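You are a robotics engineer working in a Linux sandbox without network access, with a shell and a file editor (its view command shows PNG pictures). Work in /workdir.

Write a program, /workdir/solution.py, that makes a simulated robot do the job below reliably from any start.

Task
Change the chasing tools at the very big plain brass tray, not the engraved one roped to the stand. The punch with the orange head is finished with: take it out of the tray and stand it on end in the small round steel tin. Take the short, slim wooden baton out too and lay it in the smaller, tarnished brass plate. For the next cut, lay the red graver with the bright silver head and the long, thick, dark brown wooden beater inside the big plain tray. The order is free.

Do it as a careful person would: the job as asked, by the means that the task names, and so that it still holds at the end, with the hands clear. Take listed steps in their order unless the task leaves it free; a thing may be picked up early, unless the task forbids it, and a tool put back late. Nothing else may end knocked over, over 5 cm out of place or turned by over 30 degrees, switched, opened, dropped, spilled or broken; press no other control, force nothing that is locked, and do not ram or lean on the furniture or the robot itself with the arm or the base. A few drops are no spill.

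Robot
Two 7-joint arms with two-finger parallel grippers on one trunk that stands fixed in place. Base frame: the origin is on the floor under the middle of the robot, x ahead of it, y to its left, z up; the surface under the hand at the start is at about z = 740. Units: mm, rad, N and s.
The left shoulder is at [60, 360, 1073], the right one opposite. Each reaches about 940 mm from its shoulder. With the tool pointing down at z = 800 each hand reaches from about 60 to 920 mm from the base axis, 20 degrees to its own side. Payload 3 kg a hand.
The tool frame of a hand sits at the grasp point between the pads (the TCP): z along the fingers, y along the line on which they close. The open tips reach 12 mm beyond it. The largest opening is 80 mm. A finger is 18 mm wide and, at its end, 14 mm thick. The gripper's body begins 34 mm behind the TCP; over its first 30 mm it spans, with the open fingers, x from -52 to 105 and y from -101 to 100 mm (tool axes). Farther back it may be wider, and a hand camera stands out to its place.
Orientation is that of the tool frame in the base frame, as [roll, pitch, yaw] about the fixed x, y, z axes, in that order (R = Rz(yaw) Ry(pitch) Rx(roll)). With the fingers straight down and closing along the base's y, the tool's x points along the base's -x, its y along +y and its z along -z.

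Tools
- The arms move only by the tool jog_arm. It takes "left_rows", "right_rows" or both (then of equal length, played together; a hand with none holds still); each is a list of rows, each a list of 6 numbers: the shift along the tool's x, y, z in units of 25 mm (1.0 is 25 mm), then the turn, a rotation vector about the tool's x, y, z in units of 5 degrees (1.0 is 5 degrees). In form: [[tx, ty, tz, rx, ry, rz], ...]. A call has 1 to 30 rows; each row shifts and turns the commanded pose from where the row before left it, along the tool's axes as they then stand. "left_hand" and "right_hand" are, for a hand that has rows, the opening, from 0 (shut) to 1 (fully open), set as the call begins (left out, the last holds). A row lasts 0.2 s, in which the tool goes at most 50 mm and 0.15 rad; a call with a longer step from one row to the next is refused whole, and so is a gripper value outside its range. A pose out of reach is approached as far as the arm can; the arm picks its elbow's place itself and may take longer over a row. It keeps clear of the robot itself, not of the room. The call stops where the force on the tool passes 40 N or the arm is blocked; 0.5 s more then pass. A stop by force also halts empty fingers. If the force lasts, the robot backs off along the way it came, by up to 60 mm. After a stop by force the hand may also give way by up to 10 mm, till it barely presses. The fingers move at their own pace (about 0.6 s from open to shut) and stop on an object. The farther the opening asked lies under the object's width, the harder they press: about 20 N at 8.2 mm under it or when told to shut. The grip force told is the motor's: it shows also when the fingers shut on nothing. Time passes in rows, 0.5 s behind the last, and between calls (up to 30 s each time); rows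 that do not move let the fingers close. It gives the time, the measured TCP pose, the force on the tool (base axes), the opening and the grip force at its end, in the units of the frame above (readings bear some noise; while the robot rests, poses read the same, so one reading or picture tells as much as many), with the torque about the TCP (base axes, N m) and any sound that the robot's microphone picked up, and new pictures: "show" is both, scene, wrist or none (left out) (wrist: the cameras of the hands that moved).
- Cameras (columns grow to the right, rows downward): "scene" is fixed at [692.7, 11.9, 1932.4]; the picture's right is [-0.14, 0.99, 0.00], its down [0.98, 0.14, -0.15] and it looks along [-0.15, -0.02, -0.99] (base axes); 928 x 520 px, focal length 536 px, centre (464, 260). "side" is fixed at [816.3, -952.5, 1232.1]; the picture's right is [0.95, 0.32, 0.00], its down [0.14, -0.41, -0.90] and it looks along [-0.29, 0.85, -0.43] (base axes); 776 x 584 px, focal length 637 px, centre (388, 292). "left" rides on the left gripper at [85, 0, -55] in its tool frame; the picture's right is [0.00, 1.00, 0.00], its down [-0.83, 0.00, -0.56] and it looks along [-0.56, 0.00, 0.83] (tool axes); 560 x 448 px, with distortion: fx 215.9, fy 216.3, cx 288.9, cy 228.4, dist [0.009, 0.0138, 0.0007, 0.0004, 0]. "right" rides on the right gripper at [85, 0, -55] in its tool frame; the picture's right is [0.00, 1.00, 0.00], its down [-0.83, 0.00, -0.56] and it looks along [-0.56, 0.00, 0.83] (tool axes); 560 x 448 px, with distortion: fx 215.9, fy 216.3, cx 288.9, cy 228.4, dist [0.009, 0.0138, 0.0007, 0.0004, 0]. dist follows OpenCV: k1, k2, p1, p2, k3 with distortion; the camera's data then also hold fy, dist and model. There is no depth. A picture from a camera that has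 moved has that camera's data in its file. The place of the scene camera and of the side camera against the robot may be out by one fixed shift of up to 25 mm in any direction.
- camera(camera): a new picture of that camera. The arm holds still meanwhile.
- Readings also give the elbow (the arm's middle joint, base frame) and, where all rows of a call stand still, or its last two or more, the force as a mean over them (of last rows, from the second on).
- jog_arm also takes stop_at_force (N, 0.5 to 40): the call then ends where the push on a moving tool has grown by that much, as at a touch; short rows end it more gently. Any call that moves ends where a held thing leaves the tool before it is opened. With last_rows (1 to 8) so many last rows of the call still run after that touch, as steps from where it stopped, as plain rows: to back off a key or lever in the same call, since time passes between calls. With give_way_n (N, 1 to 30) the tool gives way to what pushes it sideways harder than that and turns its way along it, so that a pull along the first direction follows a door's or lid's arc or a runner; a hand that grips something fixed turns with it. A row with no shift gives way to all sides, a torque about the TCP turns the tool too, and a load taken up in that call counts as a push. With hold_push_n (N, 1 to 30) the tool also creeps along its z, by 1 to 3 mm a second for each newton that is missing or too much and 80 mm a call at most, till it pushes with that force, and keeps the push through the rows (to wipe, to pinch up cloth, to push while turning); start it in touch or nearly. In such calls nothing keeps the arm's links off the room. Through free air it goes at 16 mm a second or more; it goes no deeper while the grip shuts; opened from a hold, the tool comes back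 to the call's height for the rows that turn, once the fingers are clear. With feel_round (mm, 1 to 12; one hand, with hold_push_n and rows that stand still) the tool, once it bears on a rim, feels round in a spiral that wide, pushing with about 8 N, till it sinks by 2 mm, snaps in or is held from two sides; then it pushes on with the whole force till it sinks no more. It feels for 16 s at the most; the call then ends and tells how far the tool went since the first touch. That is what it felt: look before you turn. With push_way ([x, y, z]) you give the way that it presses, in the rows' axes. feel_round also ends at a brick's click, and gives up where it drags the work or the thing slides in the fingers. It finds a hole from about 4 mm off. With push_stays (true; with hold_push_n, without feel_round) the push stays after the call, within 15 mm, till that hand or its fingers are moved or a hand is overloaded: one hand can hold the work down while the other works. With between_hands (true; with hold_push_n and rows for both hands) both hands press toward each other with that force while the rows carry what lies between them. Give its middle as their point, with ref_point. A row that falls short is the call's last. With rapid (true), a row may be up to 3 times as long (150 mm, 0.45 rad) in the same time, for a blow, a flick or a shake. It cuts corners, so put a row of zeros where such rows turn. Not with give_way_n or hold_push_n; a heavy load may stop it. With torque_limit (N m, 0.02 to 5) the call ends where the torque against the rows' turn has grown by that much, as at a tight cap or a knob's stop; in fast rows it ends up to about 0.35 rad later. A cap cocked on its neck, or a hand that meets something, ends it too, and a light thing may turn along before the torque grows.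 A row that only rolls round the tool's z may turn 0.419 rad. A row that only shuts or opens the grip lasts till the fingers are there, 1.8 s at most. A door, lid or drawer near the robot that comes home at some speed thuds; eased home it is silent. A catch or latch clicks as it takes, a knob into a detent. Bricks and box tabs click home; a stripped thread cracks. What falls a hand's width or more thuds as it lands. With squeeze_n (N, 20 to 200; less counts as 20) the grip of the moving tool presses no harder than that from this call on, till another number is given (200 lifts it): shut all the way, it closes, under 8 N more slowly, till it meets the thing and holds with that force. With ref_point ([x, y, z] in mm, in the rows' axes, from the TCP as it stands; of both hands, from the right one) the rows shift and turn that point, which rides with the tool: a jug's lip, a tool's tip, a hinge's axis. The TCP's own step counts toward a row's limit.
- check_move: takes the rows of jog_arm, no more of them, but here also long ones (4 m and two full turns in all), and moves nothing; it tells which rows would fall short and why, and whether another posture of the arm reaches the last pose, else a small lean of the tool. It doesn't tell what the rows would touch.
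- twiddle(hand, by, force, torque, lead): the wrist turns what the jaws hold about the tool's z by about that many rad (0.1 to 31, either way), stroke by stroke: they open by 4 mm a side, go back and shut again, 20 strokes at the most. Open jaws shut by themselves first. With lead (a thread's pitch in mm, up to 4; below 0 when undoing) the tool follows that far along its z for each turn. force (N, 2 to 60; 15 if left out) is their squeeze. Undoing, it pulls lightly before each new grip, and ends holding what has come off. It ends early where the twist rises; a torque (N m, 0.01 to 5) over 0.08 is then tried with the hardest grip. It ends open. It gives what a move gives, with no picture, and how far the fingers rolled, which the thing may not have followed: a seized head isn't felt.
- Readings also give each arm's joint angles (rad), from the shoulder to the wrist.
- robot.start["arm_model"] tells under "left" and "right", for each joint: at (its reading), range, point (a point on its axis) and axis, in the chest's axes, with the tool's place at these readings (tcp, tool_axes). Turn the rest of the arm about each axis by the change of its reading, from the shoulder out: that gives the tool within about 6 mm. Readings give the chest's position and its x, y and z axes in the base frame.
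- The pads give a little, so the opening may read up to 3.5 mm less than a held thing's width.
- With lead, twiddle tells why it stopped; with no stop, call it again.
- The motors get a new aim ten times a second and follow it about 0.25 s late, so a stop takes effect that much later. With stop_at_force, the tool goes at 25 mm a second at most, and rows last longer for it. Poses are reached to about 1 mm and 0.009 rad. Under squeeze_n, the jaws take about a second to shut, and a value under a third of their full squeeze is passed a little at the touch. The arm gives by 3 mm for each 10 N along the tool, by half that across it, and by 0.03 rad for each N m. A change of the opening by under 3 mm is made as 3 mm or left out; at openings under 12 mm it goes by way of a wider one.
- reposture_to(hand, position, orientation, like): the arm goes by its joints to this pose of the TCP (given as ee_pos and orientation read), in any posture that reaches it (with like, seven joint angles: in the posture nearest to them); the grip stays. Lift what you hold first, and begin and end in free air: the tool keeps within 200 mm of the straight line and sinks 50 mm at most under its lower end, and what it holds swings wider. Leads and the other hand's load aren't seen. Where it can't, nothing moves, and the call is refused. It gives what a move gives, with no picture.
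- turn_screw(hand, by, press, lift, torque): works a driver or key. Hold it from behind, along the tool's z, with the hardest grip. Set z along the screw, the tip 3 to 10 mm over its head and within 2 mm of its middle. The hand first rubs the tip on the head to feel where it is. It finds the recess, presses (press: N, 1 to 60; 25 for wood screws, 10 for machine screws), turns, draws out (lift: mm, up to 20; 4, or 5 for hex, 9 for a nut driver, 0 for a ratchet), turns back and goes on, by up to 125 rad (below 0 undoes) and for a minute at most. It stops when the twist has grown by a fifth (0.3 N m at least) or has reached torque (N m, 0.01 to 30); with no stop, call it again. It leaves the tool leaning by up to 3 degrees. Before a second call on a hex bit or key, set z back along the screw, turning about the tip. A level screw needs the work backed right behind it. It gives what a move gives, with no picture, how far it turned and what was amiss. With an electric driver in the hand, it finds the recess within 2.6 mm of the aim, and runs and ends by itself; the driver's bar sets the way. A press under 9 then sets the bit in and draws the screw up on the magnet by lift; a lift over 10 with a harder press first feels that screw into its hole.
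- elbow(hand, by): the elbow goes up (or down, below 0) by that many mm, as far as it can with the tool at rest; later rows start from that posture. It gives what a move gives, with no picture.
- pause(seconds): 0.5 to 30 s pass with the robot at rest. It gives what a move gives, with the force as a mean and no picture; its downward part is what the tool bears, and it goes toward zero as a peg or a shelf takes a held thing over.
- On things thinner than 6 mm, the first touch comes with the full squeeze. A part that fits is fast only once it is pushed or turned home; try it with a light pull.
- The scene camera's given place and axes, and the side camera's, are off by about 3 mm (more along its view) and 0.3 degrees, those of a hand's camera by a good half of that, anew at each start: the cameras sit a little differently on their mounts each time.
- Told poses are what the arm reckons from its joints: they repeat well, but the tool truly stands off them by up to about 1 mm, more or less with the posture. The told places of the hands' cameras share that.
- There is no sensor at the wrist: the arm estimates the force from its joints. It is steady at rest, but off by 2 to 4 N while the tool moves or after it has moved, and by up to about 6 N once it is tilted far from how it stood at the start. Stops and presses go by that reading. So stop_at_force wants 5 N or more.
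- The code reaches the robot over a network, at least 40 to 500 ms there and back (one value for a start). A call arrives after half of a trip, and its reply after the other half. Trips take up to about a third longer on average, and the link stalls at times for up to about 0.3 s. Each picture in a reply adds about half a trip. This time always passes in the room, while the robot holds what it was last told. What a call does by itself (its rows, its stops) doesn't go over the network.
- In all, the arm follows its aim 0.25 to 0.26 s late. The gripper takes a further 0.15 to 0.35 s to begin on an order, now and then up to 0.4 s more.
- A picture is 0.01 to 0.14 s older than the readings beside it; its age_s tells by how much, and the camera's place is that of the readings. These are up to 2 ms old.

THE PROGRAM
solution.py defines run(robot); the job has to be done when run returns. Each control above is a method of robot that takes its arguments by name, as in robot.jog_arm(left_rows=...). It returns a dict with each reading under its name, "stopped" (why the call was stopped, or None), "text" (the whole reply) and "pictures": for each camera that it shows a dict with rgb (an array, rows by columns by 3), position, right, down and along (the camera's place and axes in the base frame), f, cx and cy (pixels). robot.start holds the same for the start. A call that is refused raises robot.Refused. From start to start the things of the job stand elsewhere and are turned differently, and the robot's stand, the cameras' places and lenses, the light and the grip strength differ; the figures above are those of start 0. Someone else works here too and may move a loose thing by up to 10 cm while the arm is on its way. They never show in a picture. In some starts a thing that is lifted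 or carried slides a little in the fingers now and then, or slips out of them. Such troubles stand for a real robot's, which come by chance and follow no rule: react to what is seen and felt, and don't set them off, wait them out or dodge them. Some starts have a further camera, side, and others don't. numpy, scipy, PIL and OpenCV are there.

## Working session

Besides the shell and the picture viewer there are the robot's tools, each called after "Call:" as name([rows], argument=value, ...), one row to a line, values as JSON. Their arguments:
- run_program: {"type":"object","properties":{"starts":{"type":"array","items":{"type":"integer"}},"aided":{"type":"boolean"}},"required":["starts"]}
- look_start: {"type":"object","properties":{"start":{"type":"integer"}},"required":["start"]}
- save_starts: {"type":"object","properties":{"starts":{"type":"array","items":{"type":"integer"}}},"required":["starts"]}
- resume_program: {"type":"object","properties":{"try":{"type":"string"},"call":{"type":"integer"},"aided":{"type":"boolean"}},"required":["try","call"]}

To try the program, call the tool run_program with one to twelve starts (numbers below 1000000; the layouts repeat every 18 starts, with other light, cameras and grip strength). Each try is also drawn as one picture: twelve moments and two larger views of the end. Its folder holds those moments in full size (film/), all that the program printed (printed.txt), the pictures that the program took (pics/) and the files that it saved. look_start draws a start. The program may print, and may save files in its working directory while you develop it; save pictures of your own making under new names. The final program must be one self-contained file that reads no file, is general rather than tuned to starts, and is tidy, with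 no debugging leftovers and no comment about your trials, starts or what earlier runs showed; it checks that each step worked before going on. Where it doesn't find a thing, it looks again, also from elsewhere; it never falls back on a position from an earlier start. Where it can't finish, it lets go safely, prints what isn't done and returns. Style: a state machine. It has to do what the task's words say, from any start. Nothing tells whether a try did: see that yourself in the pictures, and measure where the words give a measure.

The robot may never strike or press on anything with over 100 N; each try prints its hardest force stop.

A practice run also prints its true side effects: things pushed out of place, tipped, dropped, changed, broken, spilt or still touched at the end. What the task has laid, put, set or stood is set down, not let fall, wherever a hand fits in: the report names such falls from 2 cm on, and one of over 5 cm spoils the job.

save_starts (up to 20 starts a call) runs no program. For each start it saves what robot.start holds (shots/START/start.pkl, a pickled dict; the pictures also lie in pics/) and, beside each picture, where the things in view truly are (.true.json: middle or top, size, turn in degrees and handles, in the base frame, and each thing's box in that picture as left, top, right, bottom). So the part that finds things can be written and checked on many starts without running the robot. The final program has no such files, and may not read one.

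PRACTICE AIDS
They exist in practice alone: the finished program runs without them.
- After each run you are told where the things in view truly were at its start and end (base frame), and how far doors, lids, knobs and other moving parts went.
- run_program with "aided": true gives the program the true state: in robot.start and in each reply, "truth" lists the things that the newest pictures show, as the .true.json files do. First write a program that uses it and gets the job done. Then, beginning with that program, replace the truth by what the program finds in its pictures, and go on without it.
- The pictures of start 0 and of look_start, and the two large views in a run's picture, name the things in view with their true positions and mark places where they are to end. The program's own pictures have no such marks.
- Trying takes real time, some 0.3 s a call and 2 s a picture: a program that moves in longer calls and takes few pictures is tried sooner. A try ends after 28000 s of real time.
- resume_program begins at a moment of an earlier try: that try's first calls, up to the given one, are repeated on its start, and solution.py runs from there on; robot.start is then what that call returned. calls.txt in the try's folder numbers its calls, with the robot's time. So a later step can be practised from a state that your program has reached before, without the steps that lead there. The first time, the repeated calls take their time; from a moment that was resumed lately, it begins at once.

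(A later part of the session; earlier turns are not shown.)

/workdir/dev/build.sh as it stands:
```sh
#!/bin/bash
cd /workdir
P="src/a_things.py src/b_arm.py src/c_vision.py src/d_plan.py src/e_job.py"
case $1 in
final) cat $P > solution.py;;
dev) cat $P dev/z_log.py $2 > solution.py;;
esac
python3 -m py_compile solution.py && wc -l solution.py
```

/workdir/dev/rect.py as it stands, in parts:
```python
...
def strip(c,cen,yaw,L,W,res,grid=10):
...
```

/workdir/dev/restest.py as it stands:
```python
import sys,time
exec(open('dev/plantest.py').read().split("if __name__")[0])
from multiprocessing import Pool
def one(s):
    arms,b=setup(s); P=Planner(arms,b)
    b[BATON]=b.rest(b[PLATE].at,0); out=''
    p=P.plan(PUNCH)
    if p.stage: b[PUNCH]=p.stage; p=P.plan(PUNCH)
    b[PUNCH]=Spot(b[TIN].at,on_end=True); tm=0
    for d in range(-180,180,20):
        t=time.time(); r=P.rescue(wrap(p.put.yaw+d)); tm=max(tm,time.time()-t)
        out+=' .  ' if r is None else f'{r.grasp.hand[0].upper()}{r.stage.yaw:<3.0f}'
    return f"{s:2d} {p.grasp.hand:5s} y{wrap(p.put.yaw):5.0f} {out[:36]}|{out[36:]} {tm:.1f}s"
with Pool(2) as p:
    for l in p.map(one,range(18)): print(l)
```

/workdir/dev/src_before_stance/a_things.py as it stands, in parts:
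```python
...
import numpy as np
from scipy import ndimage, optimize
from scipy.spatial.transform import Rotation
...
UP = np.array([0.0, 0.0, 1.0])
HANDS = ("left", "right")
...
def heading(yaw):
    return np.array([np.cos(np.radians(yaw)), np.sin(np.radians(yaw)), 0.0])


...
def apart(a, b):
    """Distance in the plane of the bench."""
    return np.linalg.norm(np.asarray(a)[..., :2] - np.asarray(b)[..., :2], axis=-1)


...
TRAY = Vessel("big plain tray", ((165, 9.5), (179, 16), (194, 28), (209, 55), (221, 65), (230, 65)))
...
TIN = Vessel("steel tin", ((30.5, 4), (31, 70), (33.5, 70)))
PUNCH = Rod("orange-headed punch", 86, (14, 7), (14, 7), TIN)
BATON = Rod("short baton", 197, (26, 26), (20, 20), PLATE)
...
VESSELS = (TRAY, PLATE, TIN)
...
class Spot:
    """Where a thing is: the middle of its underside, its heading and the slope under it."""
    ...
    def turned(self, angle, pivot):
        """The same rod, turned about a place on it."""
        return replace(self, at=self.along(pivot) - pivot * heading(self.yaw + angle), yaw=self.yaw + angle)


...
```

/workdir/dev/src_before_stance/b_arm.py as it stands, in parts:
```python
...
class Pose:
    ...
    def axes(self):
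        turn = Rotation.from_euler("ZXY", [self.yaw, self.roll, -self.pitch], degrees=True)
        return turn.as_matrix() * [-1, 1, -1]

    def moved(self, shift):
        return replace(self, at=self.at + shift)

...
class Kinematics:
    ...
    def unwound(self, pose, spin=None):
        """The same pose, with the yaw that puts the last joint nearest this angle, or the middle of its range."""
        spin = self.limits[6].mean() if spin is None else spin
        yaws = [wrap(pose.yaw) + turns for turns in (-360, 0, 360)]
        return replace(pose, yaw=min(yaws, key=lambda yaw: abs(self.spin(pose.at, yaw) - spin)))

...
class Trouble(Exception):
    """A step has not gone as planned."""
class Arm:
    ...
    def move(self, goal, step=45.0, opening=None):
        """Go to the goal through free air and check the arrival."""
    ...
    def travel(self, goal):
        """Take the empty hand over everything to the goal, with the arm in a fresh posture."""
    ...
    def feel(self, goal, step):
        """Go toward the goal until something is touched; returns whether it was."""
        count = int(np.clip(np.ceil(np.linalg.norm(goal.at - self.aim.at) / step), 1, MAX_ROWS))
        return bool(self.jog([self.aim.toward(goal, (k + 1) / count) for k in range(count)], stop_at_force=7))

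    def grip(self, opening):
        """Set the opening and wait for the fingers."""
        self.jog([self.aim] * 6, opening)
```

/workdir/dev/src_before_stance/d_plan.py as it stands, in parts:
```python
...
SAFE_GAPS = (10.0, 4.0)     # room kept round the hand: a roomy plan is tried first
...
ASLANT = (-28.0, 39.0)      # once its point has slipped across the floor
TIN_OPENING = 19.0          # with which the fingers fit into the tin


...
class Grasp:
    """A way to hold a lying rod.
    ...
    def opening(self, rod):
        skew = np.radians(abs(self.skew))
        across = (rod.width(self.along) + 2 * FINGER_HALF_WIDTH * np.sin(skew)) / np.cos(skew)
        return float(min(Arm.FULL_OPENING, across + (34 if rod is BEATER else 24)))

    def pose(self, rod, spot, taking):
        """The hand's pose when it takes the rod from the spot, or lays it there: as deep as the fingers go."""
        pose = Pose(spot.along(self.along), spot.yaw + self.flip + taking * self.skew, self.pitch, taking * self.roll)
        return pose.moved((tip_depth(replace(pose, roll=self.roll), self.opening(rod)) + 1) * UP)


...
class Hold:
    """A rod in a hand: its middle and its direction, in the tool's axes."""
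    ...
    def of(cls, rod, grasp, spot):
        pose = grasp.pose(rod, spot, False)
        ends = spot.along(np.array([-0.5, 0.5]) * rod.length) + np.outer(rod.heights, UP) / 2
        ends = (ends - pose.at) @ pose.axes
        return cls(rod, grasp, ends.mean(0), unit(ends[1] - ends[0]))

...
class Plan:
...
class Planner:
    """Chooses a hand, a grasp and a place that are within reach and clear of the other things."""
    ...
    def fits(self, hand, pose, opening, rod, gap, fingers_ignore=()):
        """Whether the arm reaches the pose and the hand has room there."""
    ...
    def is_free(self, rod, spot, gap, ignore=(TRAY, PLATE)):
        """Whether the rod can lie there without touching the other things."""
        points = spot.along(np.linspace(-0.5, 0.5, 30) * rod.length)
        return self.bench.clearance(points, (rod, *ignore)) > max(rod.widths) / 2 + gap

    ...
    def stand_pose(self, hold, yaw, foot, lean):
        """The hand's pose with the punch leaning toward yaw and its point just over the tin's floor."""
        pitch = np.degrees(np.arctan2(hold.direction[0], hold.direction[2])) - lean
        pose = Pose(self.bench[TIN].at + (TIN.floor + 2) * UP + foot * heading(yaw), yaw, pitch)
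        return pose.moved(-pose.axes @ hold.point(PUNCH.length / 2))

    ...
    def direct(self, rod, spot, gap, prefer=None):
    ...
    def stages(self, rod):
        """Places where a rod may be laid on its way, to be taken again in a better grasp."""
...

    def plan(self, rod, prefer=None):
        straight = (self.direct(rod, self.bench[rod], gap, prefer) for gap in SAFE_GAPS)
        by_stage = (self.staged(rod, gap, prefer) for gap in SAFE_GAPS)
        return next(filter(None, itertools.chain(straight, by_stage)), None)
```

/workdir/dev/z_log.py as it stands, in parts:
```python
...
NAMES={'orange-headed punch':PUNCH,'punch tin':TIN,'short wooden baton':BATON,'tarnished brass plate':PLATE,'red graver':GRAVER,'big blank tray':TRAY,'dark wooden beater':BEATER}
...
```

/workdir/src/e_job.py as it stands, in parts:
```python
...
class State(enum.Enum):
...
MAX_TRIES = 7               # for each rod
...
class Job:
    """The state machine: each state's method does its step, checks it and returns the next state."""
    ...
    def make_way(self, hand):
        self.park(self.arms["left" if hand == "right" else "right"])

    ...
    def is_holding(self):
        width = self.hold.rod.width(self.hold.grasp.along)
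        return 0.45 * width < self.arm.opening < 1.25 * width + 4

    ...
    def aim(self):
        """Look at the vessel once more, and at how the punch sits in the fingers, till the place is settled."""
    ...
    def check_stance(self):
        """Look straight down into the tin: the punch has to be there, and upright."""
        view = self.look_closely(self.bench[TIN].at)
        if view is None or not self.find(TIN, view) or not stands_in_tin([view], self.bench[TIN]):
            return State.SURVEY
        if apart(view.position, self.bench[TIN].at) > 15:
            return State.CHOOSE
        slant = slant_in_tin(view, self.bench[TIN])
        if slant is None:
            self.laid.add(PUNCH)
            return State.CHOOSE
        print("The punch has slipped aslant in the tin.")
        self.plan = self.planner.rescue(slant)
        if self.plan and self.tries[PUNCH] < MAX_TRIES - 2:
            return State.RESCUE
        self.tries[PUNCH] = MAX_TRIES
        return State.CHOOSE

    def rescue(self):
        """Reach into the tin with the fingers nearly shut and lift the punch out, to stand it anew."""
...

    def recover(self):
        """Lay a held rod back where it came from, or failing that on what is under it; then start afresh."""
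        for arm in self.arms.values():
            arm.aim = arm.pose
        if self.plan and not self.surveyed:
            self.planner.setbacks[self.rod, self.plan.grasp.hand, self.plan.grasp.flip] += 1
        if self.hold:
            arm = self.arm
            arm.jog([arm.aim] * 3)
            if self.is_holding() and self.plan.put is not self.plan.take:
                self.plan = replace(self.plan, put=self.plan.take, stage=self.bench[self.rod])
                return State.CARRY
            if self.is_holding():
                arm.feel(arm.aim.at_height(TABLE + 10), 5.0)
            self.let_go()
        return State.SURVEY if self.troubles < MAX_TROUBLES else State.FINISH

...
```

Call:
resume_program(try="030_start855015", call=58, aided=true)

```text
start 855015: the program ran to its end; ended at 588 s after 150 calls; force stops 0; side effects: none; picture: runs/055_start855015/film.png
truly, at the start (base frame, mm): orange-headed punch middle [488.0, 340.0, 751.0], turned -90.0 degrees; punch tin middle [539.0, 16.0, 775.0], turned 84.0 degrees; short wooden baton middle [560.0, 230.0, 760.0], turned 0.0 degrees; tarnished brass plate middle [424.0, -268.0, 751.0], turned 77.0 degrees; red graver middle [430.0, -29.0, 745.0], turned 0.0 degrees; big blank tray middle [564.0, 340.0, 775.0], turned -90.0 degrees; dark wooden beater middle [826.0, 61.0, 766.0], turned 35.0 degrees
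truly, at the end (base frame, mm): orange-headed punch middle [533.0, 58.0, 778.0], turned -145.0 degrees; punch tin middle [533.0, 60.0, 775.0], turned 77.0 degrees; short wooden baton middle [419.0, -271.0, 758.0], turned -1.0 degrees; tarnished brass plate middle [424.0, -268.0, 751.0], turned 77.0 degrees; red graver middle [430.0, -29.0, 745.0], turned 0.0 degrees; big blank tray middle [564.0, 340.0, 775.0], turned -90.0 degrees; dark wooden beater middle [826.0, 61.0, 766.0], turned 35.0 degrees; black-headed punch middle [852.0, -56.0, 744.0], turned 70.0 degrees
stance inner 0.557 mouth 0.150 slant 115.96294197388418 39 [1.6 2.4]
The punch has slipped aslant in the tin.
State.RESCUE the fingers missed the punch in the tin
stance inner 0.539 mouth 0.145 slant 112.44544337323177 39 [1.2 3. ]
The punch has slipped aslant in the tin.
State.RESCUE the fingers missed the punch in the tin
stance inner 0.557 mouth 0.148 slant 109.33731035553711 39 [1.5 2.1]
The punch has slipped aslant in the tin.
State.RESCUE the fingers missed the punch in the tin
stance inner 0.557 mouth 0.141 slant 108.54023372159352 39 [1.3 2.7]
The punch has slipped aslant in the tin.
State.RESCUE the fingers missed the punch in the tin
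stance inner 0.554 mouth 0.140 slant 102.93469323011 39 [1.5 2.3]
The punch has slipped aslant in the tin.
State.RESCUE the fingers missed the punch in the tin
stance inner 0.560 mouth 0.138 slant 101.11003977987347 39 [1.2 2.4]
The punch has slipped aslant in the tin.
```

```bash
cd /workdir; grep -v "^      \(tray\|plate\|baton\|beater\|graver\)\|look " runs/054_start376951/trace.txt | cut -c1-170 | head -70; echo; cat runs/051_start855015/trace.txt | cut -c1-170 | head -12; grep -v "^      \(tray\|plate\|baton\|beater\|graver\)\|look " runs/055_start855015/trace.txt | cut -c1-170 | head -16; sed -n 56,85p runs/055_start855015/calls.txt | tr '\n' ';'; echo;  sed -n 56,80p runs/051_start855015/calls.txt | tr '\n' ';'
```

```text
[ 122.3] CHECK_STANCE 
      tin    ok  sc 1.50 sh 1.00 oth 0.39 at [ 506.1 -177.5  740. ] y0 err [-0.9  1.5]
[ 132.7] RESCUE orange-headed punch right at [ 556.4 -158.7  914.1] y22 p-25 w79.8
   !! Trouble('the fingers missed the punch in the tin')
[ 155.5] RECOVER orange-headed punch right at [ 503.9 -170.8  889.1] y109 p15 w18.9
[ 155.5] SURVEY 
      moved orange-headed punch ((506.0, -181.0, 778.0), -167.0, 38) -> ((502.0, -164.0, 778.0), -176.0, 39)
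      moved punch tin ((507.0, -179.0, 775.0), -120.0, 0) -> ((504.0, -162.0, 775.0), -126.0, 0)
      tin    ok  sc 1.29 sh 4.00 oth 0.81 at [ 504.2 -160.8  740. ] y0 err [0.2 1.2]
      punch on end
[ 198.6] CHOOSE 
[ 198.6] CHECK_STANCE 
      tin    ok  sc 1.47 sh 1.00 oth 0.32 at [ 502.8 -160.7  740. ] y0 err [-1.2  1.3]
[ 215.3] RESCUE orange-headed punch right at [ 553.3 -138.6  914.7] y24 p-25 w80.1
   !! Trouble('the fingers missed the punch in the tin')
[ 238.2] RECOVER orange-headed punch right at [ 501.3 -154.7  889.4] y108 p15 w18.9
[ 238.2] SURVEY 
      moved orange-headed punch ((502.0, -164.0, 778.0), -176.0, 39) -> ((503.0, -157.0, 778.0), -176.0, 39)
      moved punch tin ((504.0, -162.0, 775.0), -126.0, 0) -> ((503.0, -155.0, 775.0), -125.0, 0)
      tin    ok  sc 1.24 sh 4.00 oth 0.82 at [ 503.4 -152.5  740. ] y0 err [0.4 2.5]
      punch on end
[ 278.6] CHOOSE 
[ 278.6] CHECK_STANCE 
      tin    ok  sc 1.46 sh 1.00 oth 0.29 at [ 502.  -153.1  740. ] y0 err [-1.   1.9]
[ 294.9] RESCUE orange-headed punch right at [ 552.1 -129.3  914.4] y25 p-25 w80.1
[ 316.3] CARRY orange-headed punch right at [ 500.7 -147.   875.4] y103 p15 w11.7
[ 317.7] SET_DOWN orange-headed punch right at [ 501.1 -146.7  930.9] y103 p15 w11.7
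      left -1.3 F [0.0, -0.8, -3.5] ff 34.8
[ 334.8] CONFIRM orange-headed punch right at [548.3 233.1 816.9] y135 p-35 w28.8
      moved orange-headed punch ((503.0, -157.0, 778.0), -176.0, 39) -> ((539.0, 160.0, 753.0), -99.0, 89)
      punch  ok  sc 1.40 sh 1.00 oth 0.87 at [539.2 160.6 751.5] y-11 err [ 0.1  0.6 -1.7]
[ 336.2] CHOOSE 
[ 336.2] APPROACH orange-headed punch left at [ 229.4  650.1 1100.1] y55 p0 w80.1
      punch  ok  sc 1.37 sh 1.00 oth 0.88 at [537.2 159.2 751.5] y-11 err [-1.6 -1.  -1.6]
[ 350.3] SURVEY 
      tin    ok  sc 1.45 sh 4.00 oth 0.81 at [ 502.7 -151.5  740. ] y0 err [0.7 2.5]
      punch  ok  sc 1.26 sh 4.00 oth 0.80 at [538.4 157.1 751.4] y-12 err [-0.1 -3.  -2.5]
[ 397.6] CHOOSE 

[ 158.3] CHECK_STANCE orange-headed punch right at [546.    7.5 872.4] y120 p49 w18.5
    look 0
      tin    ok  sc 1.37 sh 1.00 oth 0.50 at [541.4  15.2 740. ] y0 err [ 2.4 -0.8]
[ 165.2] RESCUE orange-headed punch right at [508.3  69.3 909.1] y120 p-20 w79.4
[ 190.0] CARRY orange-headed punch right at [537.7  22.  875.2] y115 p15 w11.5
[ 191.8] SET_DOWN orange-headed punch right at [538.   21.5 931. ] y115 p15 w11.5
      left 0.6 F [0.3, -2.0, -1.8] ff 37.9
[ 210.6] CONFIRM orange-headed punch right at [539.3 267.4 816.9] y180 p-35 w28.3
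    look 1
      moved orange-headed punch ((538.0, 13.0, 778.0), -152.0, 39) -> ((565.0, 271.0, 754.0), -92.0, 89)
      punch  ok  sc 1.37 sh 1.00 oth 0.83 at [566.7 274.2 749.5] y-4 err [ 1.6  3.3 -2.1]
[ 212.4] CHOOSE 
[ 158.3] CHECK_STANCE 
      tin    ok  sc 1.46 sh 1.00 oth 0.33 at [540.6  18.4 740. ] y0 err [1.6 2.4]
[ 175.6] RESCUE orange-headed punch right at [ 229.7 -649.9 1100.3] y-55 p-0 w79.4
   !! Trouble('the fingers missed the punch in the tin')
[ 207.7] RECOVER orange-headed punch right at [538.   25.5 890.3] y116 p15 w18.9
[ 207.7] SURVEY 
      moved orange-headed punch ((538.0, 13.0, 778.0), -152.0, 39) -> ((537.0, 20.0, 778.0), -151.0, 39)
      moved punch tin ((539.0, 16.0, 775.0), 84.0, 0) -> ((538.0, 22.0, 775.0), 81.0, 0)
      tin    ok  sc 1.18 sh 4.00 oth 0.80 at [535.1  22.4 740. ] y0 err [-2.9  0.4]
      punch on end
[ 230.9] CHOOSE 
[ 230.9] CHECK_STANCE 
      tin    ok  sc 1.43 sh 1.00 oth 0.35 at [539.2  25.  740. ] y0 err [1.2 3. ]
[ 255.0] RESCUE orange-headed punch right at [ 229.9 -650.  1099.5] y-55 p0 w80.1
   !! Trouble('the fingers missed the punch in the tin')
[ 286.9] RECOVER orange-headed punch right at [537.   29.9 890.3] y112 p16 w18.9
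56 153.8 s jog_arm;57 156.4 s jog_arm;58 158.3 s jog_arm;59 158.8 s camera;60 159.5 s camera;61 160.2 s camera;62 162.0 s jog_arm;63 164.6 s jog_arm;64 168.4 s reposture_to;65 172.4 s reposture_to;66 174.2 s jog_arm;67 175.6 s jog_arm;68 176.0 s camera;69 178.2 s jog_arm;70 180.0 s jog_arm;71 183.8 s reposture_to;72 188.0 s reposture_to;73 189.8 s jog_arm;74 191.3 s jog_arm;75 194.3 s jog_arm;76 199.6 s jog_arm;77 202.1 s jog_arm;78 204.8 s jog_arm;79 207.7 s jog_arm;80 209.3 s jog_arm;81 211.1 s jog_arm;82 215.1 s reposture_to;83 217.8 s reposture_to;84 218.3 s camera;85 220.5 s reposture_to;
56 153.8 s jog_arm;57 156.4 s jog_arm;58 158.3 s jog_arm;59 158.8 s camera;60 159.5 s camera;61 160.2 s camera;62 162.0 s jog_arm;63 165.2 s jog_arm;64 165.7 s camera;65 167.6 s reposture_to;66 168.9 s jog_arm;67 170.7 s jog_arm;68 172.3 s reposture_to;69 174.1 s jog_arm;70 175.7 s jog_arm;71 178.7 s jog_arm;72 184.6 s jog_arm;73 187.0 s jog_arm;74 190.0 s jog_arm;75 191.8 s jog_arm;76 195.9 s jog_arm;77 197.9 s jog_arm;78 200.3 s jog_arm;79 204.7 s jog_arm;80 206.1 s jog_arm;
```

```bash
cd /workdir; diff <(sed -n '/def rescue(self):/,/def recover/p' runs/051_start855015/solution.py) <(sed -n '/def rescue(self):/,/def recover/p' solution.py); diff <(sed -n '/def rescue(self, slant):/,/def plan/p' runs/051_start855015/solution.py) <(sed -n '/def rescue(self, slant):/,/def plan/p' solution.py); ls runs/055_start855015/film
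```

```text
4c4,5
<         for gap, stage, arm in itertools.product(SAFE_GAPS, self.stages(PUNCH), arms):
---
>         stages = [stage.turned(turn, 0) for turn in (0, 20, -20, 40, -40, 60, -60) for stage in self.stages(PUNCH)]
>         for gap, stage, arm in itertools.product(SAFE_GAPS, stages, arms):
00_148s.png
01_160s.png
02_184s.png
03_218s.png
04_248s.png
05_279s.png
06_310s.png
07_351s.png
08_392s.png
09_464s.png
10_530s.png
11_588s.png
```

```bash
cd /workdir; python3 - <<'E'
p='src/d_plan.py'; s=open(p).read()
a=s.index('    def rescue(self, slant):'); b=s.index('    def plan(self, rod, prefer=None):')
s=s[:a]+'''    def rescue(self, slant):
        """A plan that takes the punch to a stage from where it is aslant in the tin, or None."""
        arms = sorted(self.arms.values(), key=lambda arm: apart(self.bench[TIN].at, arm.model.shoulder))
        gap = SAFE_GAPS[-1]
        rests = [rest for rest in self.stages(PUNCH) if self.is_free(PUNCH, rest, 25) and self.direct(PUNCH, rest, 10)]
        for turn, rest, arm in itertools.product((0, 15, -15, 30, -30, 45, -45), rests, arms):
            stage = rest.turned(turn, PUNCH_APEX)
            grasp = Grasp(arm.hand, along=-17, flip=180, pitch=-35, roll=0, skew=0, cost=0)
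            take = arm.model.unwound(self.stand_pose(Hold.of(PUNCH, grasp, stage), slant, *ASLANT))
            put = arm.model.unwound(grasp.pose(PUNCH, stage, False))
            if (self.fits(arm.hand, take, TIN_OPENING, PUNCH, gap, (TIN,)) and self.is_free(PUNCH, stage, gap, ())
                    and self.fits(arm.hand, put, grasp.opening(PUNCH), PUNCH, gap)):
                return Plan(grasp, take, put, stage)
        return None

'''+s[b:]
s=s.replace('''TIN_OPENING = 19.0          # with which the fingers fit into the tin
''','''TIN_OPENING = 20.0          # with which the fingers fit into the tin
PUNCH_APEX = 105.0          # laid askew on the tray's slope, the punch rolls back round this place on its axis
''')
s=s.rstrip('\n')+'\n'
s='\n\n'+s.lstrip('\n')
open(p,'w').write(s)
p='src/e_job.py'; s=open(p).read()
a=s.index('    def rescue(self):'); b=s.index('    def recover(self):')
s=s[:a]+'''    def rescue(self):
        """Reach into the tin with the fingers nearly shut and lift the punch out, to stand it anew."""
        arm, plan = self.arm, self.plan
        self.make_way(arm.hand)
        arm.travel(plan.take.moved(-50 * plan.take.axes[:, 2]))
        arm.grip(TIN_OPENING)
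        arm.feel(plan.take, 2.0)
        if arm.pose.at[2] < plan.take.at[2] + 5:
            arm.grip(0)
            self.hold = Hold.of(PUNCH, plan.grasp, plan.stage)
            if not self.is_holding():
                self.hold = None
        arm.move(arm.aim.moved(70 * UP), step=8, opening=None if self.hold else TIN_OPENING)
        if not self.hold:
            raise Trouble("the fingers missed the punch in the tin")
        return State.CARRY

'''+s[b:]
s=s.replace("if self.plan and self.tries[PUNCH] < MAX_TRIES - 2:","if self.plan and self.tries[PUNCH] < MAX_TRIES - 3:")
open(p,'w').write(s)
E
OMP_NUM_THREADS=1 python3 dev/restest.py; bash dev/build.sh dev dev/z_stance.py
```

```text
 0 right y  110 L15 L15 R0  R0  R0  L15 L15 R0  R0  |R0  R0  R0  R0  R0  R0  L15 L15 L15  0.8s
 1 right y  110 L15 L15 R0  R0  R0  L15  .  R0  R0  |R0  R0  R0  R0  R0  R0  R0  L15 L15  1.4s
 2 right y  120 L30 L30 R0  R0  L30 L30  .  R0  R0  |R0  R0  R0  R0  R0  R0  R0  L30 L30  1.4s
 3 right y  110 L15 R0  R0  R0  R0  R0  R0  R0  R0  |R0  R0  R0  R0  R0  R0  L15 L15 L15  0.8s
 4 right y  120 L30 R0  R0  R0  R0  R0  R0  R0  R0  |R0  R0  R0  R0  R0  R0  R0  L30 L30  1.2s
 5 right y  120 L30 R0  R0  R0  R0  R0  R0  R0  R0  |R0  R0  R0  R0  R0  R0  R0  L30 L30  1.2s
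 6 right y  110 L15 L15 R0  R0  L15 L15  .  R0  R0  |R0  R0  R0  R0  R0  R0  R0  L15 L15  1.4s
 7 right y  120 L45 R0  R0  R0  R0  R0  R0  R0  R0  |R0  R0  R0  R0  R0  R0  R0  L45 L45  1.6s
 8 right y  120 L30 R0  R0  R0  R0  L30 R0  R0  R0  |R0  R0  R0  R0  R0  R0  R0  L30 L30  1.1s
 9 right y  120 L45 R0  R0  R0  R0  R0  R0  R0  R0  |R0  R0  R0  R0  R0  R0  L45 L45 L45  1.4s
10 right y  130  .  R0  R0  R0  R0  R0  R0  R0  R0  |R0  R0  R0  R0  R0  R0   .   .   .   1.3s
11 right y  110 L30 L30 R0  R0  R0  R0  R0  R0  R0  |R0  R0  R0  R0  R0  R0  R0  L30 L30  1.3s
12 right y  110 L15 L15 R0  R0  R0  L15  .  R0  R0  |R0  R0  R0  R0  R0  R0  R0  L15 L15  1.5s
13 right y  100 L15 L15 R0  R0  R0  L15 L15 R0  R0  |R0  R0  R0  R0  R0  R0  R0  L15 L15  1.0s
14 right y  110 L30 R0  R0  R0  R0  R0  R0  R0  R0  |R0  R0  R0  R0  R0  R0  R0  L30 L30  1.6s
15 right y  120 R0  R0  R0  R0  R0  R0  R0  R0  R0  |R0  R0  R0  R0  R0  R0  L45 L45 L45  2.0s
16 right y  110 L15 R0  R0  R0  L15 L15  .  R0  R0  |R0  R0  R0  R0  R0  R0  R0  L15 L15  1.7s
17 right y  110 L15 R0  R0  R0  R0  R0  R0  R0  R0  |R0  R0  R0  R0  R0  R0  R0  L15 L15  0.6s
1443 solution.py
```

Call:
resume_program(try="020_start376951", call=53, aided=true)

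```text
start 376951: the program ran to its end; ended at 233 s after 58 calls; force stops 0; side effects: none; picture: runs/056_start376951/film.png
truly, at the start (base frame, mm): orange-headed punch middle [488.0, 290.0, 751.0], turned -90.0 degrees; punch tin middle [507.0, -179.0, 775.0], turned -120.0 degrees; short wooden baton middle [560.0, 180.0, 760.0], turned 0.0 degrees; tarnished brass plate middle [450.0, -461.0, 751.0], turned 62.0 degrees; red graver middle [430.0, -79.0, 745.0], turned 0.0 degrees; big blank tray middle [564.0, 290.0, 775.0], turned -90.0 degrees; dark wooden beater middle [826.0, 11.0, 766.0], turned 35.0 degrees; black footed tray middle [846.0, -395.0, 799.0], turned 0.0 degrees; black footed tray middle [847.0, -392.0, 782.0], turned -45.0 degrees; black-headed punch middle [852.0, -106.0, 744.0], turned 70.0 degrees
truly, at the end (base frame, mm): orange-headed punch middle [502.0, -161.0, 786.0], turned -170.0 degrees; punch tin middle [507.0, -179.0, 775.0], turned -119.0 degrees; short wooden baton middle [450.0, -461.0, 758.0], turned 0.0 degrees; tarnished brass plate middle [450.0, -461.0, 751.0], turned 62.0 degrees; red graver middle [430.0, -79.0, 745.0], turned 0.0 degrees; big blank tray middle [564.0, 290.0, 775.0], turned -90.0 degrees; dark wooden beater middle [826.0, 11.0, 766.0], turned 35.0 degrees; black-headed punch middle [852.0, -106.0, 744.0], turned 70.0 degrees; black footed tray middle [846.0, -395.0, 799.0], turned 0.0 degrees; black footed tray middle [847.0, -392.0, 782.0], turned -45.0 degrees; black footed tray middle [848.0, -390.0, 765.0], turned -90.0 degrees
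stance inner 0.522 mouth 0.128 slant 108.84738384185543 38 [-1.1  1.6]
The punch has slipped aslant in the tin.
stance inner 0.000 mouth 0.055 slant None 13 [-0.7  1.5]
```

Call:
resume_program(try="030_start855015", call=58, aided=true)

```text
start 855015: the program ran to its end; ended at 301 s after 60 calls; force stops 0; side effects: none; picture: runs/057_start855015/film.png
truly, at the start (base frame, mm): orange-headed punch middle [488.0, 340.0, 751.0], turned -90.0 degrees; punch tin middle [539.0, 16.0, 775.0], turned 84.0 degrees; short wooden baton middle [560.0, 230.0, 760.0], turned 0.0 degrees; tarnished brass plate middle [424.0, -268.0, 751.0], turned 77.0 degrees; red graver middle [430.0, -29.0, 745.0], turned 0.0 degrees; big blank tray middle [564.0, 340.0, 775.0], turned -90.0 degrees; dark wooden beater middle [826.0, 61.0, 766.0], turned 35.0 degrees
truly, at the end (base frame, mm): orange-headed punch middle [533.0, 33.0, 786.0], turned -165.0 degrees; punch tin middle [541.0, 16.0, 775.0], turned 85.0 degrees; short wooden baton middle [419.0, -271.0, 758.0], turned -1.0 degrees; tarnished brass plate middle [424.0, -268.0, 751.0], turned 77.0 degrees; red graver middle [430.0, -29.0, 745.0], turned 0.0 degrees; big blank tray middle [564.0, 340.0, 775.0], turned -90.0 degrees; dark wooden beater middle [826.0, 61.0, 766.0], turned 35.0 degrees; black-headed punch middle [852.0, -56.0, 744.0], turned 70.0 degrees; black footed tray middle [846.0, -345.0, 799.0], turned 0.0 degrees; black footed tray middle [847.0, -342.0, 782.0], turned -45.0 degrees; black footed tray middle [848.0, -340.0, 765.0], turned -90.0 degrees
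stance inner 0.562 mouth 0.149 slant 115.92691323968995 39 [1.7 2.5]
The punch has slipped aslant in the tin.
stance inner 0.000 mouth 0.057 slant None 13 [1.4 3. ]
```

Call:
resume_program(try="046_start775644", call=56, aided=true)

```text
start 775644: the program ran to its end; ended at 273 s after 60 calls; force stops 0; side effects: none; picture: runs/058_start775644/film.png
truly, at the start (base frame, mm): orange-headed punch middle [438.0, 240.0, 751.0], turned -90.0 degrees; punch tin middle [482.0, -115.0, 775.0], turned -15.0 degrees; short wooden baton middle [510.0, 130.0, 760.0], turned 0.0 degrees; tarnished brass plate middle [438.0, -391.0, 751.0], turned -170.0 degrees; red graver middle [380.0, -129.0, 745.0], turned 0.0 degrees; big blank tray middle [514.0, 240.0, 775.0], turned -90.0 degrees; dark wooden beater middle [776.0, -39.0, 766.0], turned 35.0 degrees; black footed tray middle [796.0, -445.0, 799.0], turned 0.0 degrees; black-headed punch middle [802.0, -156.0, 744.0], turned 70.0 degrees; black footed tray middle [797.0, -442.0, 782.0], turned -45.0 degrees; black footed tray middle [798.0, -440.0, 765.0], turned -90.0 degrees
truly, at the end (base frame, mm): orange-headed punch middle [475.0, -97.0, 786.0], turned -71.0 degrees; punch tin middle [481.0, -114.0, 775.0], turned -14.0 degrees; short wooden baton middle [433.0, -393.0, 758.0], turned -1.0 degrees; tarnished brass plate middle [438.0, -391.0, 751.0], turned -170.0 degrees; red graver middle [380.0, -129.0, 745.0], turned 0.0 degrees; big blank tray middle [514.0, 240.0, 775.0], turned -90.0 degrees; dark wooden beater middle [776.0, -39.0, 766.0], turned 35.0 degrees; black-headed punch middle [802.0, -156.0, 744.0], turned 70.0 degrees
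stance inner 0.419 mouth 0.139 slant -68.56633352879038 38 [-0.5 -0.5]
The punch has slipped aslant in the tin.
stance inner 0.000 mouth 0.051 slant None 13 [-0.7 -0.4]
```

```bash
cd /workdir; cat > dev/z_bias.py <<'E'
_rescue=Planner.rescue
def _biased(self,slant):
    p=_rescue(self,slant)
    p.take=p.take.moved(BIAS[0]*heading(slant)+BIAS[1]*heading(slant+90)); return p
Planner.rescue=_biased
def run(robot):
    pics={}
    for h in HANDS: pics[h]=robot.camera(camera=h)['pictures'][h]
    robot.start['pictures']=pics
    job=Job(robot); r=robot.camera(camera='scene')
    T={NAMES[t['name']]:t for t in r['truth'] if t['name'] in NAMES}
    for v in VESSELS: job.bench[v]=Spot(np.array([*T[v]['centre'][:2],740.]),0,np.array([0.033,0]) if v is TRAY else np.zeros(2))
    job.bench[PUNCH]=Spot(job.bench[TIN].at,on_end=True); job.laid={BATON}; job.rod=PUNCH
    state=State.CHECK_STANCE
    while state is not State.CHOOSE:
        try: state=getattr(job,state.name.lower())()
        except Trouble as e: print(state,e,job.arm.pose.at); robot.camera(camera='scene'); return
        print(state,job.arm.pose.at,job.arm.opening)
E
echo 'BIAS=(2.0,-2.0)' > /tmp/b.py; cat /tmp/b.py dev/z_bias.py > /tmp/zb.py; bash dev/build.sh dev /tmp/zb.py
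```

```text
1439 solution.py
```

Call:
resume_program(try="030_start855015", call=58, aided=true)

```text
start 855015: the program ran to its end; ended at 204 s after 20 calls; force stops 0; side effects: none; picture: runs/059_start855015/film.png
truly, at the start (base frame, mm): orange-headed punch middle [488.0, 340.0, 751.0], turned -90.0 degrees; punch tin middle [539.0, 16.0, 775.0], turned 84.0 degrees; short wooden baton middle [560.0, 230.0, 760.0], turned 0.0 degrees; tarnished brass plate middle [424.0, -268.0, 751.0], turned 77.0 degrees; red graver middle [430.0, -29.0, 745.0], turned 0.0 degrees; big blank tray middle [564.0, 340.0, 775.0], turned -90.0 degrees; dark wooden beater middle [826.0, 61.0, 766.0], turned 35.0 degrees
truly, at the end (base frame, mm): orange-headed punch middle [539.0, 14.0, 778.0], turned -151.0 degrees; punch tin middle [540.0, 16.0, 775.0], turned 85.0 degrees; short wooden baton middle [419.0, -271.0, 758.0], turned -1.0 degrees; tarnished brass plate middle [424.0, -268.0, 751.0], turned 77.0 degrees; red graver middle [430.0, -29.0, 745.0], turned 0.0 degrees; big blank tray middle [564.0, 340.0, 775.0], turned -90.0 degrees; dark wooden beater middle [826.0, 61.0, 766.0], turned 35.0 degrees; black-headed punch middle [852.0, -56.0, 744.0], turned 70.0 degrees
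The punch has slipped aslant in the tin.
State.RESCUE [ 229.8 -649.9 1099.9] 79.4
State.RESCUE the fingers missed the punch in the tin [543.   18.2 889.5]
```

Call:
resume_program(try="046_start775644", call=56, aided=true)

```text
start 775644: the program ran to its end; ended at 203 s after 30 calls; force stops 0; side effects: none; picture: runs/060_start775644/film.png
truly, at the start (base frame, mm): orange-headed punch middle [438.0, 240.0, 751.0], turned -90.0 degrees; punch tin middle [482.0, -115.0, 775.0], turned -15.0 degrees; short wooden baton middle [510.0, 130.0, 760.0], turned 0.0 degrees; tarnished brass plate middle [438.0, -391.0, 751.0], turned -170.0 degrees; red graver middle [380.0, -129.0, 745.0], turned 0.0 degrees; big blank tray middle [514.0, 240.0, 775.0], turned -90.0 degrees; dark wooden beater middle [776.0, -39.0, 766.0], turned 35.0 degrees; black footed tray middle [796.0, -445.0, 799.0], turned 0.0 degrees; black-headed punch middle [802.0, -156.0, 744.0], turned 70.0 degrees; black footed tray middle [797.0, -442.0, 782.0], turned -45.0 degrees; black footed tray middle [798.0, -440.0, 765.0], turned -90.0 degrees
truly, at the end (base frame, mm): orange-headed punch middle [572.0, 161.0, 756.0], turned 69.0 degrees; punch tin middle [479.0, -116.0, 775.0], turned -12.0 degrees; short wooden baton middle [433.0, -393.0, 758.0], turned -1.0 degrees; tarnished brass plate middle [438.0, -391.0, 751.0], turned -170.0 degrees; red graver middle [380.0, -129.0, 745.0], turned 0.0 degrees; big blank tray middle [514.0, 240.0, 775.0], turned -90.0 degrees; dark wooden beater middle [776.0, -39.0, 766.0], turned 35.0 degrees; power bank middle [661.0, 536.0, 749.0], turned -180.0 degrees
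The punch has slipped aslant in the tin.
State.RESCUE [ 230.2  649.8 1100. ] 80.0
State.CARRY [ 481.3 -119.7  868.7] 11.0
State.SET_DOWN [ 481.7 -119.6  924.8] 11.0
State.CONFIRM [552.6 156.6 816.5] 28.1
State.CHOOSE [552.2 156.8 939.6] 80.0
```

```bash
cd /workdir; python3 - <<'E'
p='src/e_job.py'; s=open(p).read()
a=s.index('    def rescue(self):'); b=s.index('    def recover(self):')
s=s[:a]+'''    def rescue(self):
        """Feel into the tin with the fingers nearly shut and lift the punch out, to stand it anew."""
        arm, plan = self.arm, self.plan
        back = -50 * plan.take.axes[:, 2]
        self.make_way(arm.hand)
        arm.travel(plan.take.moved(back))
        arm.grip(TIN_OPENING)
        for aside in (0, 3, -3):
            take = plan.take.moved(aside * heading(plan.take.yaw + 90))
            arm.move(take.moved(back), step=10)
            arm.feel(take, 2.0)
            if arm.pose.at[2] < take.at[2] + 5:
                arm.grip(0)
                self.hold = Hold.of(PUNCH, plan.grasp, plan.stage)
                break
        if self.hold and self.is_holding():
            arm.move(arm.aim.moved(70 * UP), step=8)
            return State.CARRY
        self.hold = None
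        arm.move(arm.aim.moved(back), step=10, opening=TIN_OPENING)
        raise Trouble("the fingers missed the punch in the tin")

'''+s[b:]
open(p,'w').write(s)
E
bash dev/build.sh dev /tmp/zb.py
```

```text
1444 solution.py
```

Call:
resume_program(try="030_start855015", call=58, aided=true)

```text
start 855015: the program ran to its end; ended at 238 s after 33 calls; force stops 0; side effects: none; picture: runs/061_start855015/film.png
truly, at the start (base frame, mm): orange-headed punch middle [488.0, 340.0, 751.0], turned -90.0 degrees; punch tin middle [539.0, 16.0, 775.0], turned 84.0 degrees; short wooden baton middle [560.0, 230.0, 760.0], turned 0.0 degrees; tarnished brass plate middle [424.0, -268.0, 751.0], turned 77.0 degrees; red graver middle [430.0, -29.0, 745.0], turned 0.0 degrees; big blank tray middle [564.0, 340.0, 775.0], turned -90.0 degrees; dark wooden beater middle [826.0, 61.0, 766.0], turned 35.0 degrees
truly, at the end (base frame, mm): orange-headed punch middle [567.0, 264.0, 754.0], turned -91.0 degrees; punch tin middle [540.0, 16.0, 775.0], turned 86.0 degrees; short wooden baton middle [419.0, -271.0, 758.0], turned -1.0 degrees; tarnished brass plate middle [424.0, -268.0, 751.0], turned 77.0 degrees; red graver middle [430.0, -29.0, 745.0], turned 0.0 degrees; big blank tray middle [564.0, 340.0, 775.0], turned -90.0 degrees; dark wooden beater middle [826.0, 61.0, 766.0], turned 35.0 degrees; power bank middle [711.0, 636.0, 749.0], turned -180.0 degrees
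The punch has slipped aslant in the tin.
State.RESCUE [ 229.7 -649.7 1100.3] 79.4
State.CARRY [538.   21.1 869.6] 11.2
State.SET_DOWN [538.4  21.  925.5] 11.2
State.CONFIRM [545.6 265.2 814.8] 28.3
State.CHOOSE [545.1 265.3 939.2] 80.1
```

```bash
cd /workdir; python3 - <<'E'
import re
for n in ('b_arm','c_vision','d_plan','e_job'):
    p=f'src/{n}.py'; s=open(p).read(); open(p,'w').write('\n\n'+s.strip('\n')+'\n')
p='src/a_things.py'; s=open(p).read(); open(p,'w').write(s.strip('\n')+'\n')
E
bash dev/build.sh final; awk 'length>120{print FILENAME": "FNR": "length}' solution.py; grep -n -B3 -A1 "^# -----" solution.py | cut -c1-80 | head -40
python3 - <<'E'
import ast,re,collections
s=open('/workdir/solution.py').read(); t=ast.parse(s)
words=collections.Counter(re.findall(r'[A-Za-z_][A-Za-z_0-9]*',s))
names=set()
for n in ast.walk(t):
    if isinstance(n,(ast.FunctionDef,ast.ClassDef)): names.add(n.name)
    if isinstance(n,ast.Name) and isinstance(n.ctx,ast.Store): names.add(n.id)
    if isinstance(n,ast.alias): names.add(n.asname or n.name)
print([n for n in names if words[n]<2])
print(re.findall(r'open\(|truth|pickle|print\(.*',s))
E
grep -n -i "start \|trial\|run[s ]" solution.py | grep "#\|\"\"\"" | head
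```

```text
1365 solution.py
42-    return np.linalg.norm(np.asarray(a)[..., :2] - np.asarray(b)[..., :2], ax
43-
44-
45:# ---------------------------------------------------------------- the things
46-
--
184-WALL_DISTANCE = {vessel: wall_distance(vessel) for vessel in VESSELS}
185-
186-
187:# ------------------------------------------------------------------ the arm
188-
--
450-        self.jog([self.aim] * 6, opening)
451-
452-
453:# -------------------------------------------------------------------- seein
454-
--
768-    return replace(hold, middle=pivot + (reaches[best, 0] - PUNCH_BAND[0]) *
769-
770-
771:# ------------------------------------------------------------------ plannin
772-
--
983-        return next(filter(None, itertools.chain(straight, by_stage)), None)
984-
985-
986:# ------------------------------------------------------------------- the jo
987-
['optimize', 'confirm', 'finish', 'check_stance', 'approach', 'set_down', 'recover', 'choose', 'carry']
['print(f"{state.name}: {trouble}")', 'print(f"Not done: the {rod.name} is not seen to be properly in the {rod.home.name}.")', 'print(f"The {self.rod.name} or a vessel is not where it was.")', 'print("The punch has slipped aslant in the tin.")']
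619:    """A thing's points in the base frame, for each trial (x, y, z, yaw, slope in x, slope in y)."""
628:    """How plainly an edge runs along the outline at each of its points, and how well these are seen."""
643:    """The score of each trial placing, and the share of its outline that some view shows."""
1342:        """Lay a held rod back where it came from, or failing that on what is under it; then start afresh."""
```

```bash
cd /workdir; sed -i 's/^from scipy import ndimage, optimize$/from scipy import ndimage/' src/a_things.py; bash dev/build.sh final; grep -n "optimize" solution.py; cp solution.py dev/final_v3.py; python3 -c "
import random; random.seed(2412); print([random.randrange(1000,999999) for _ in range(36)])
"; python3 -c "
import random; random.seed(2412); print([random.randrange(1000,999999)%18 for _ in range(36)])"
```

```text
1365 solution.py
[358571, 495473, 17632, 692772, 236667, 763840, 403288, 993325, 489169, 336963, 876892, 670085, 837504, 801026, 196067, 806283, 27047, 817147, 459260, 763723, 358009, 974502, 969651, 569251, 576953, 123961, 473975, 303240, 901202, 231784, 859196, 994404, 33166, 955007, 106383, 780211]
[11, 5, 10, 6, 3, 10, 16, 13, 1, 3, 4, 17, 0, 8, 11, 9, 11, 1, 8, 1, 7, 0, 9, 1, 17, 13, 17, 12, 14, 16, 2, 12, 10, 17, 3, 1]
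```

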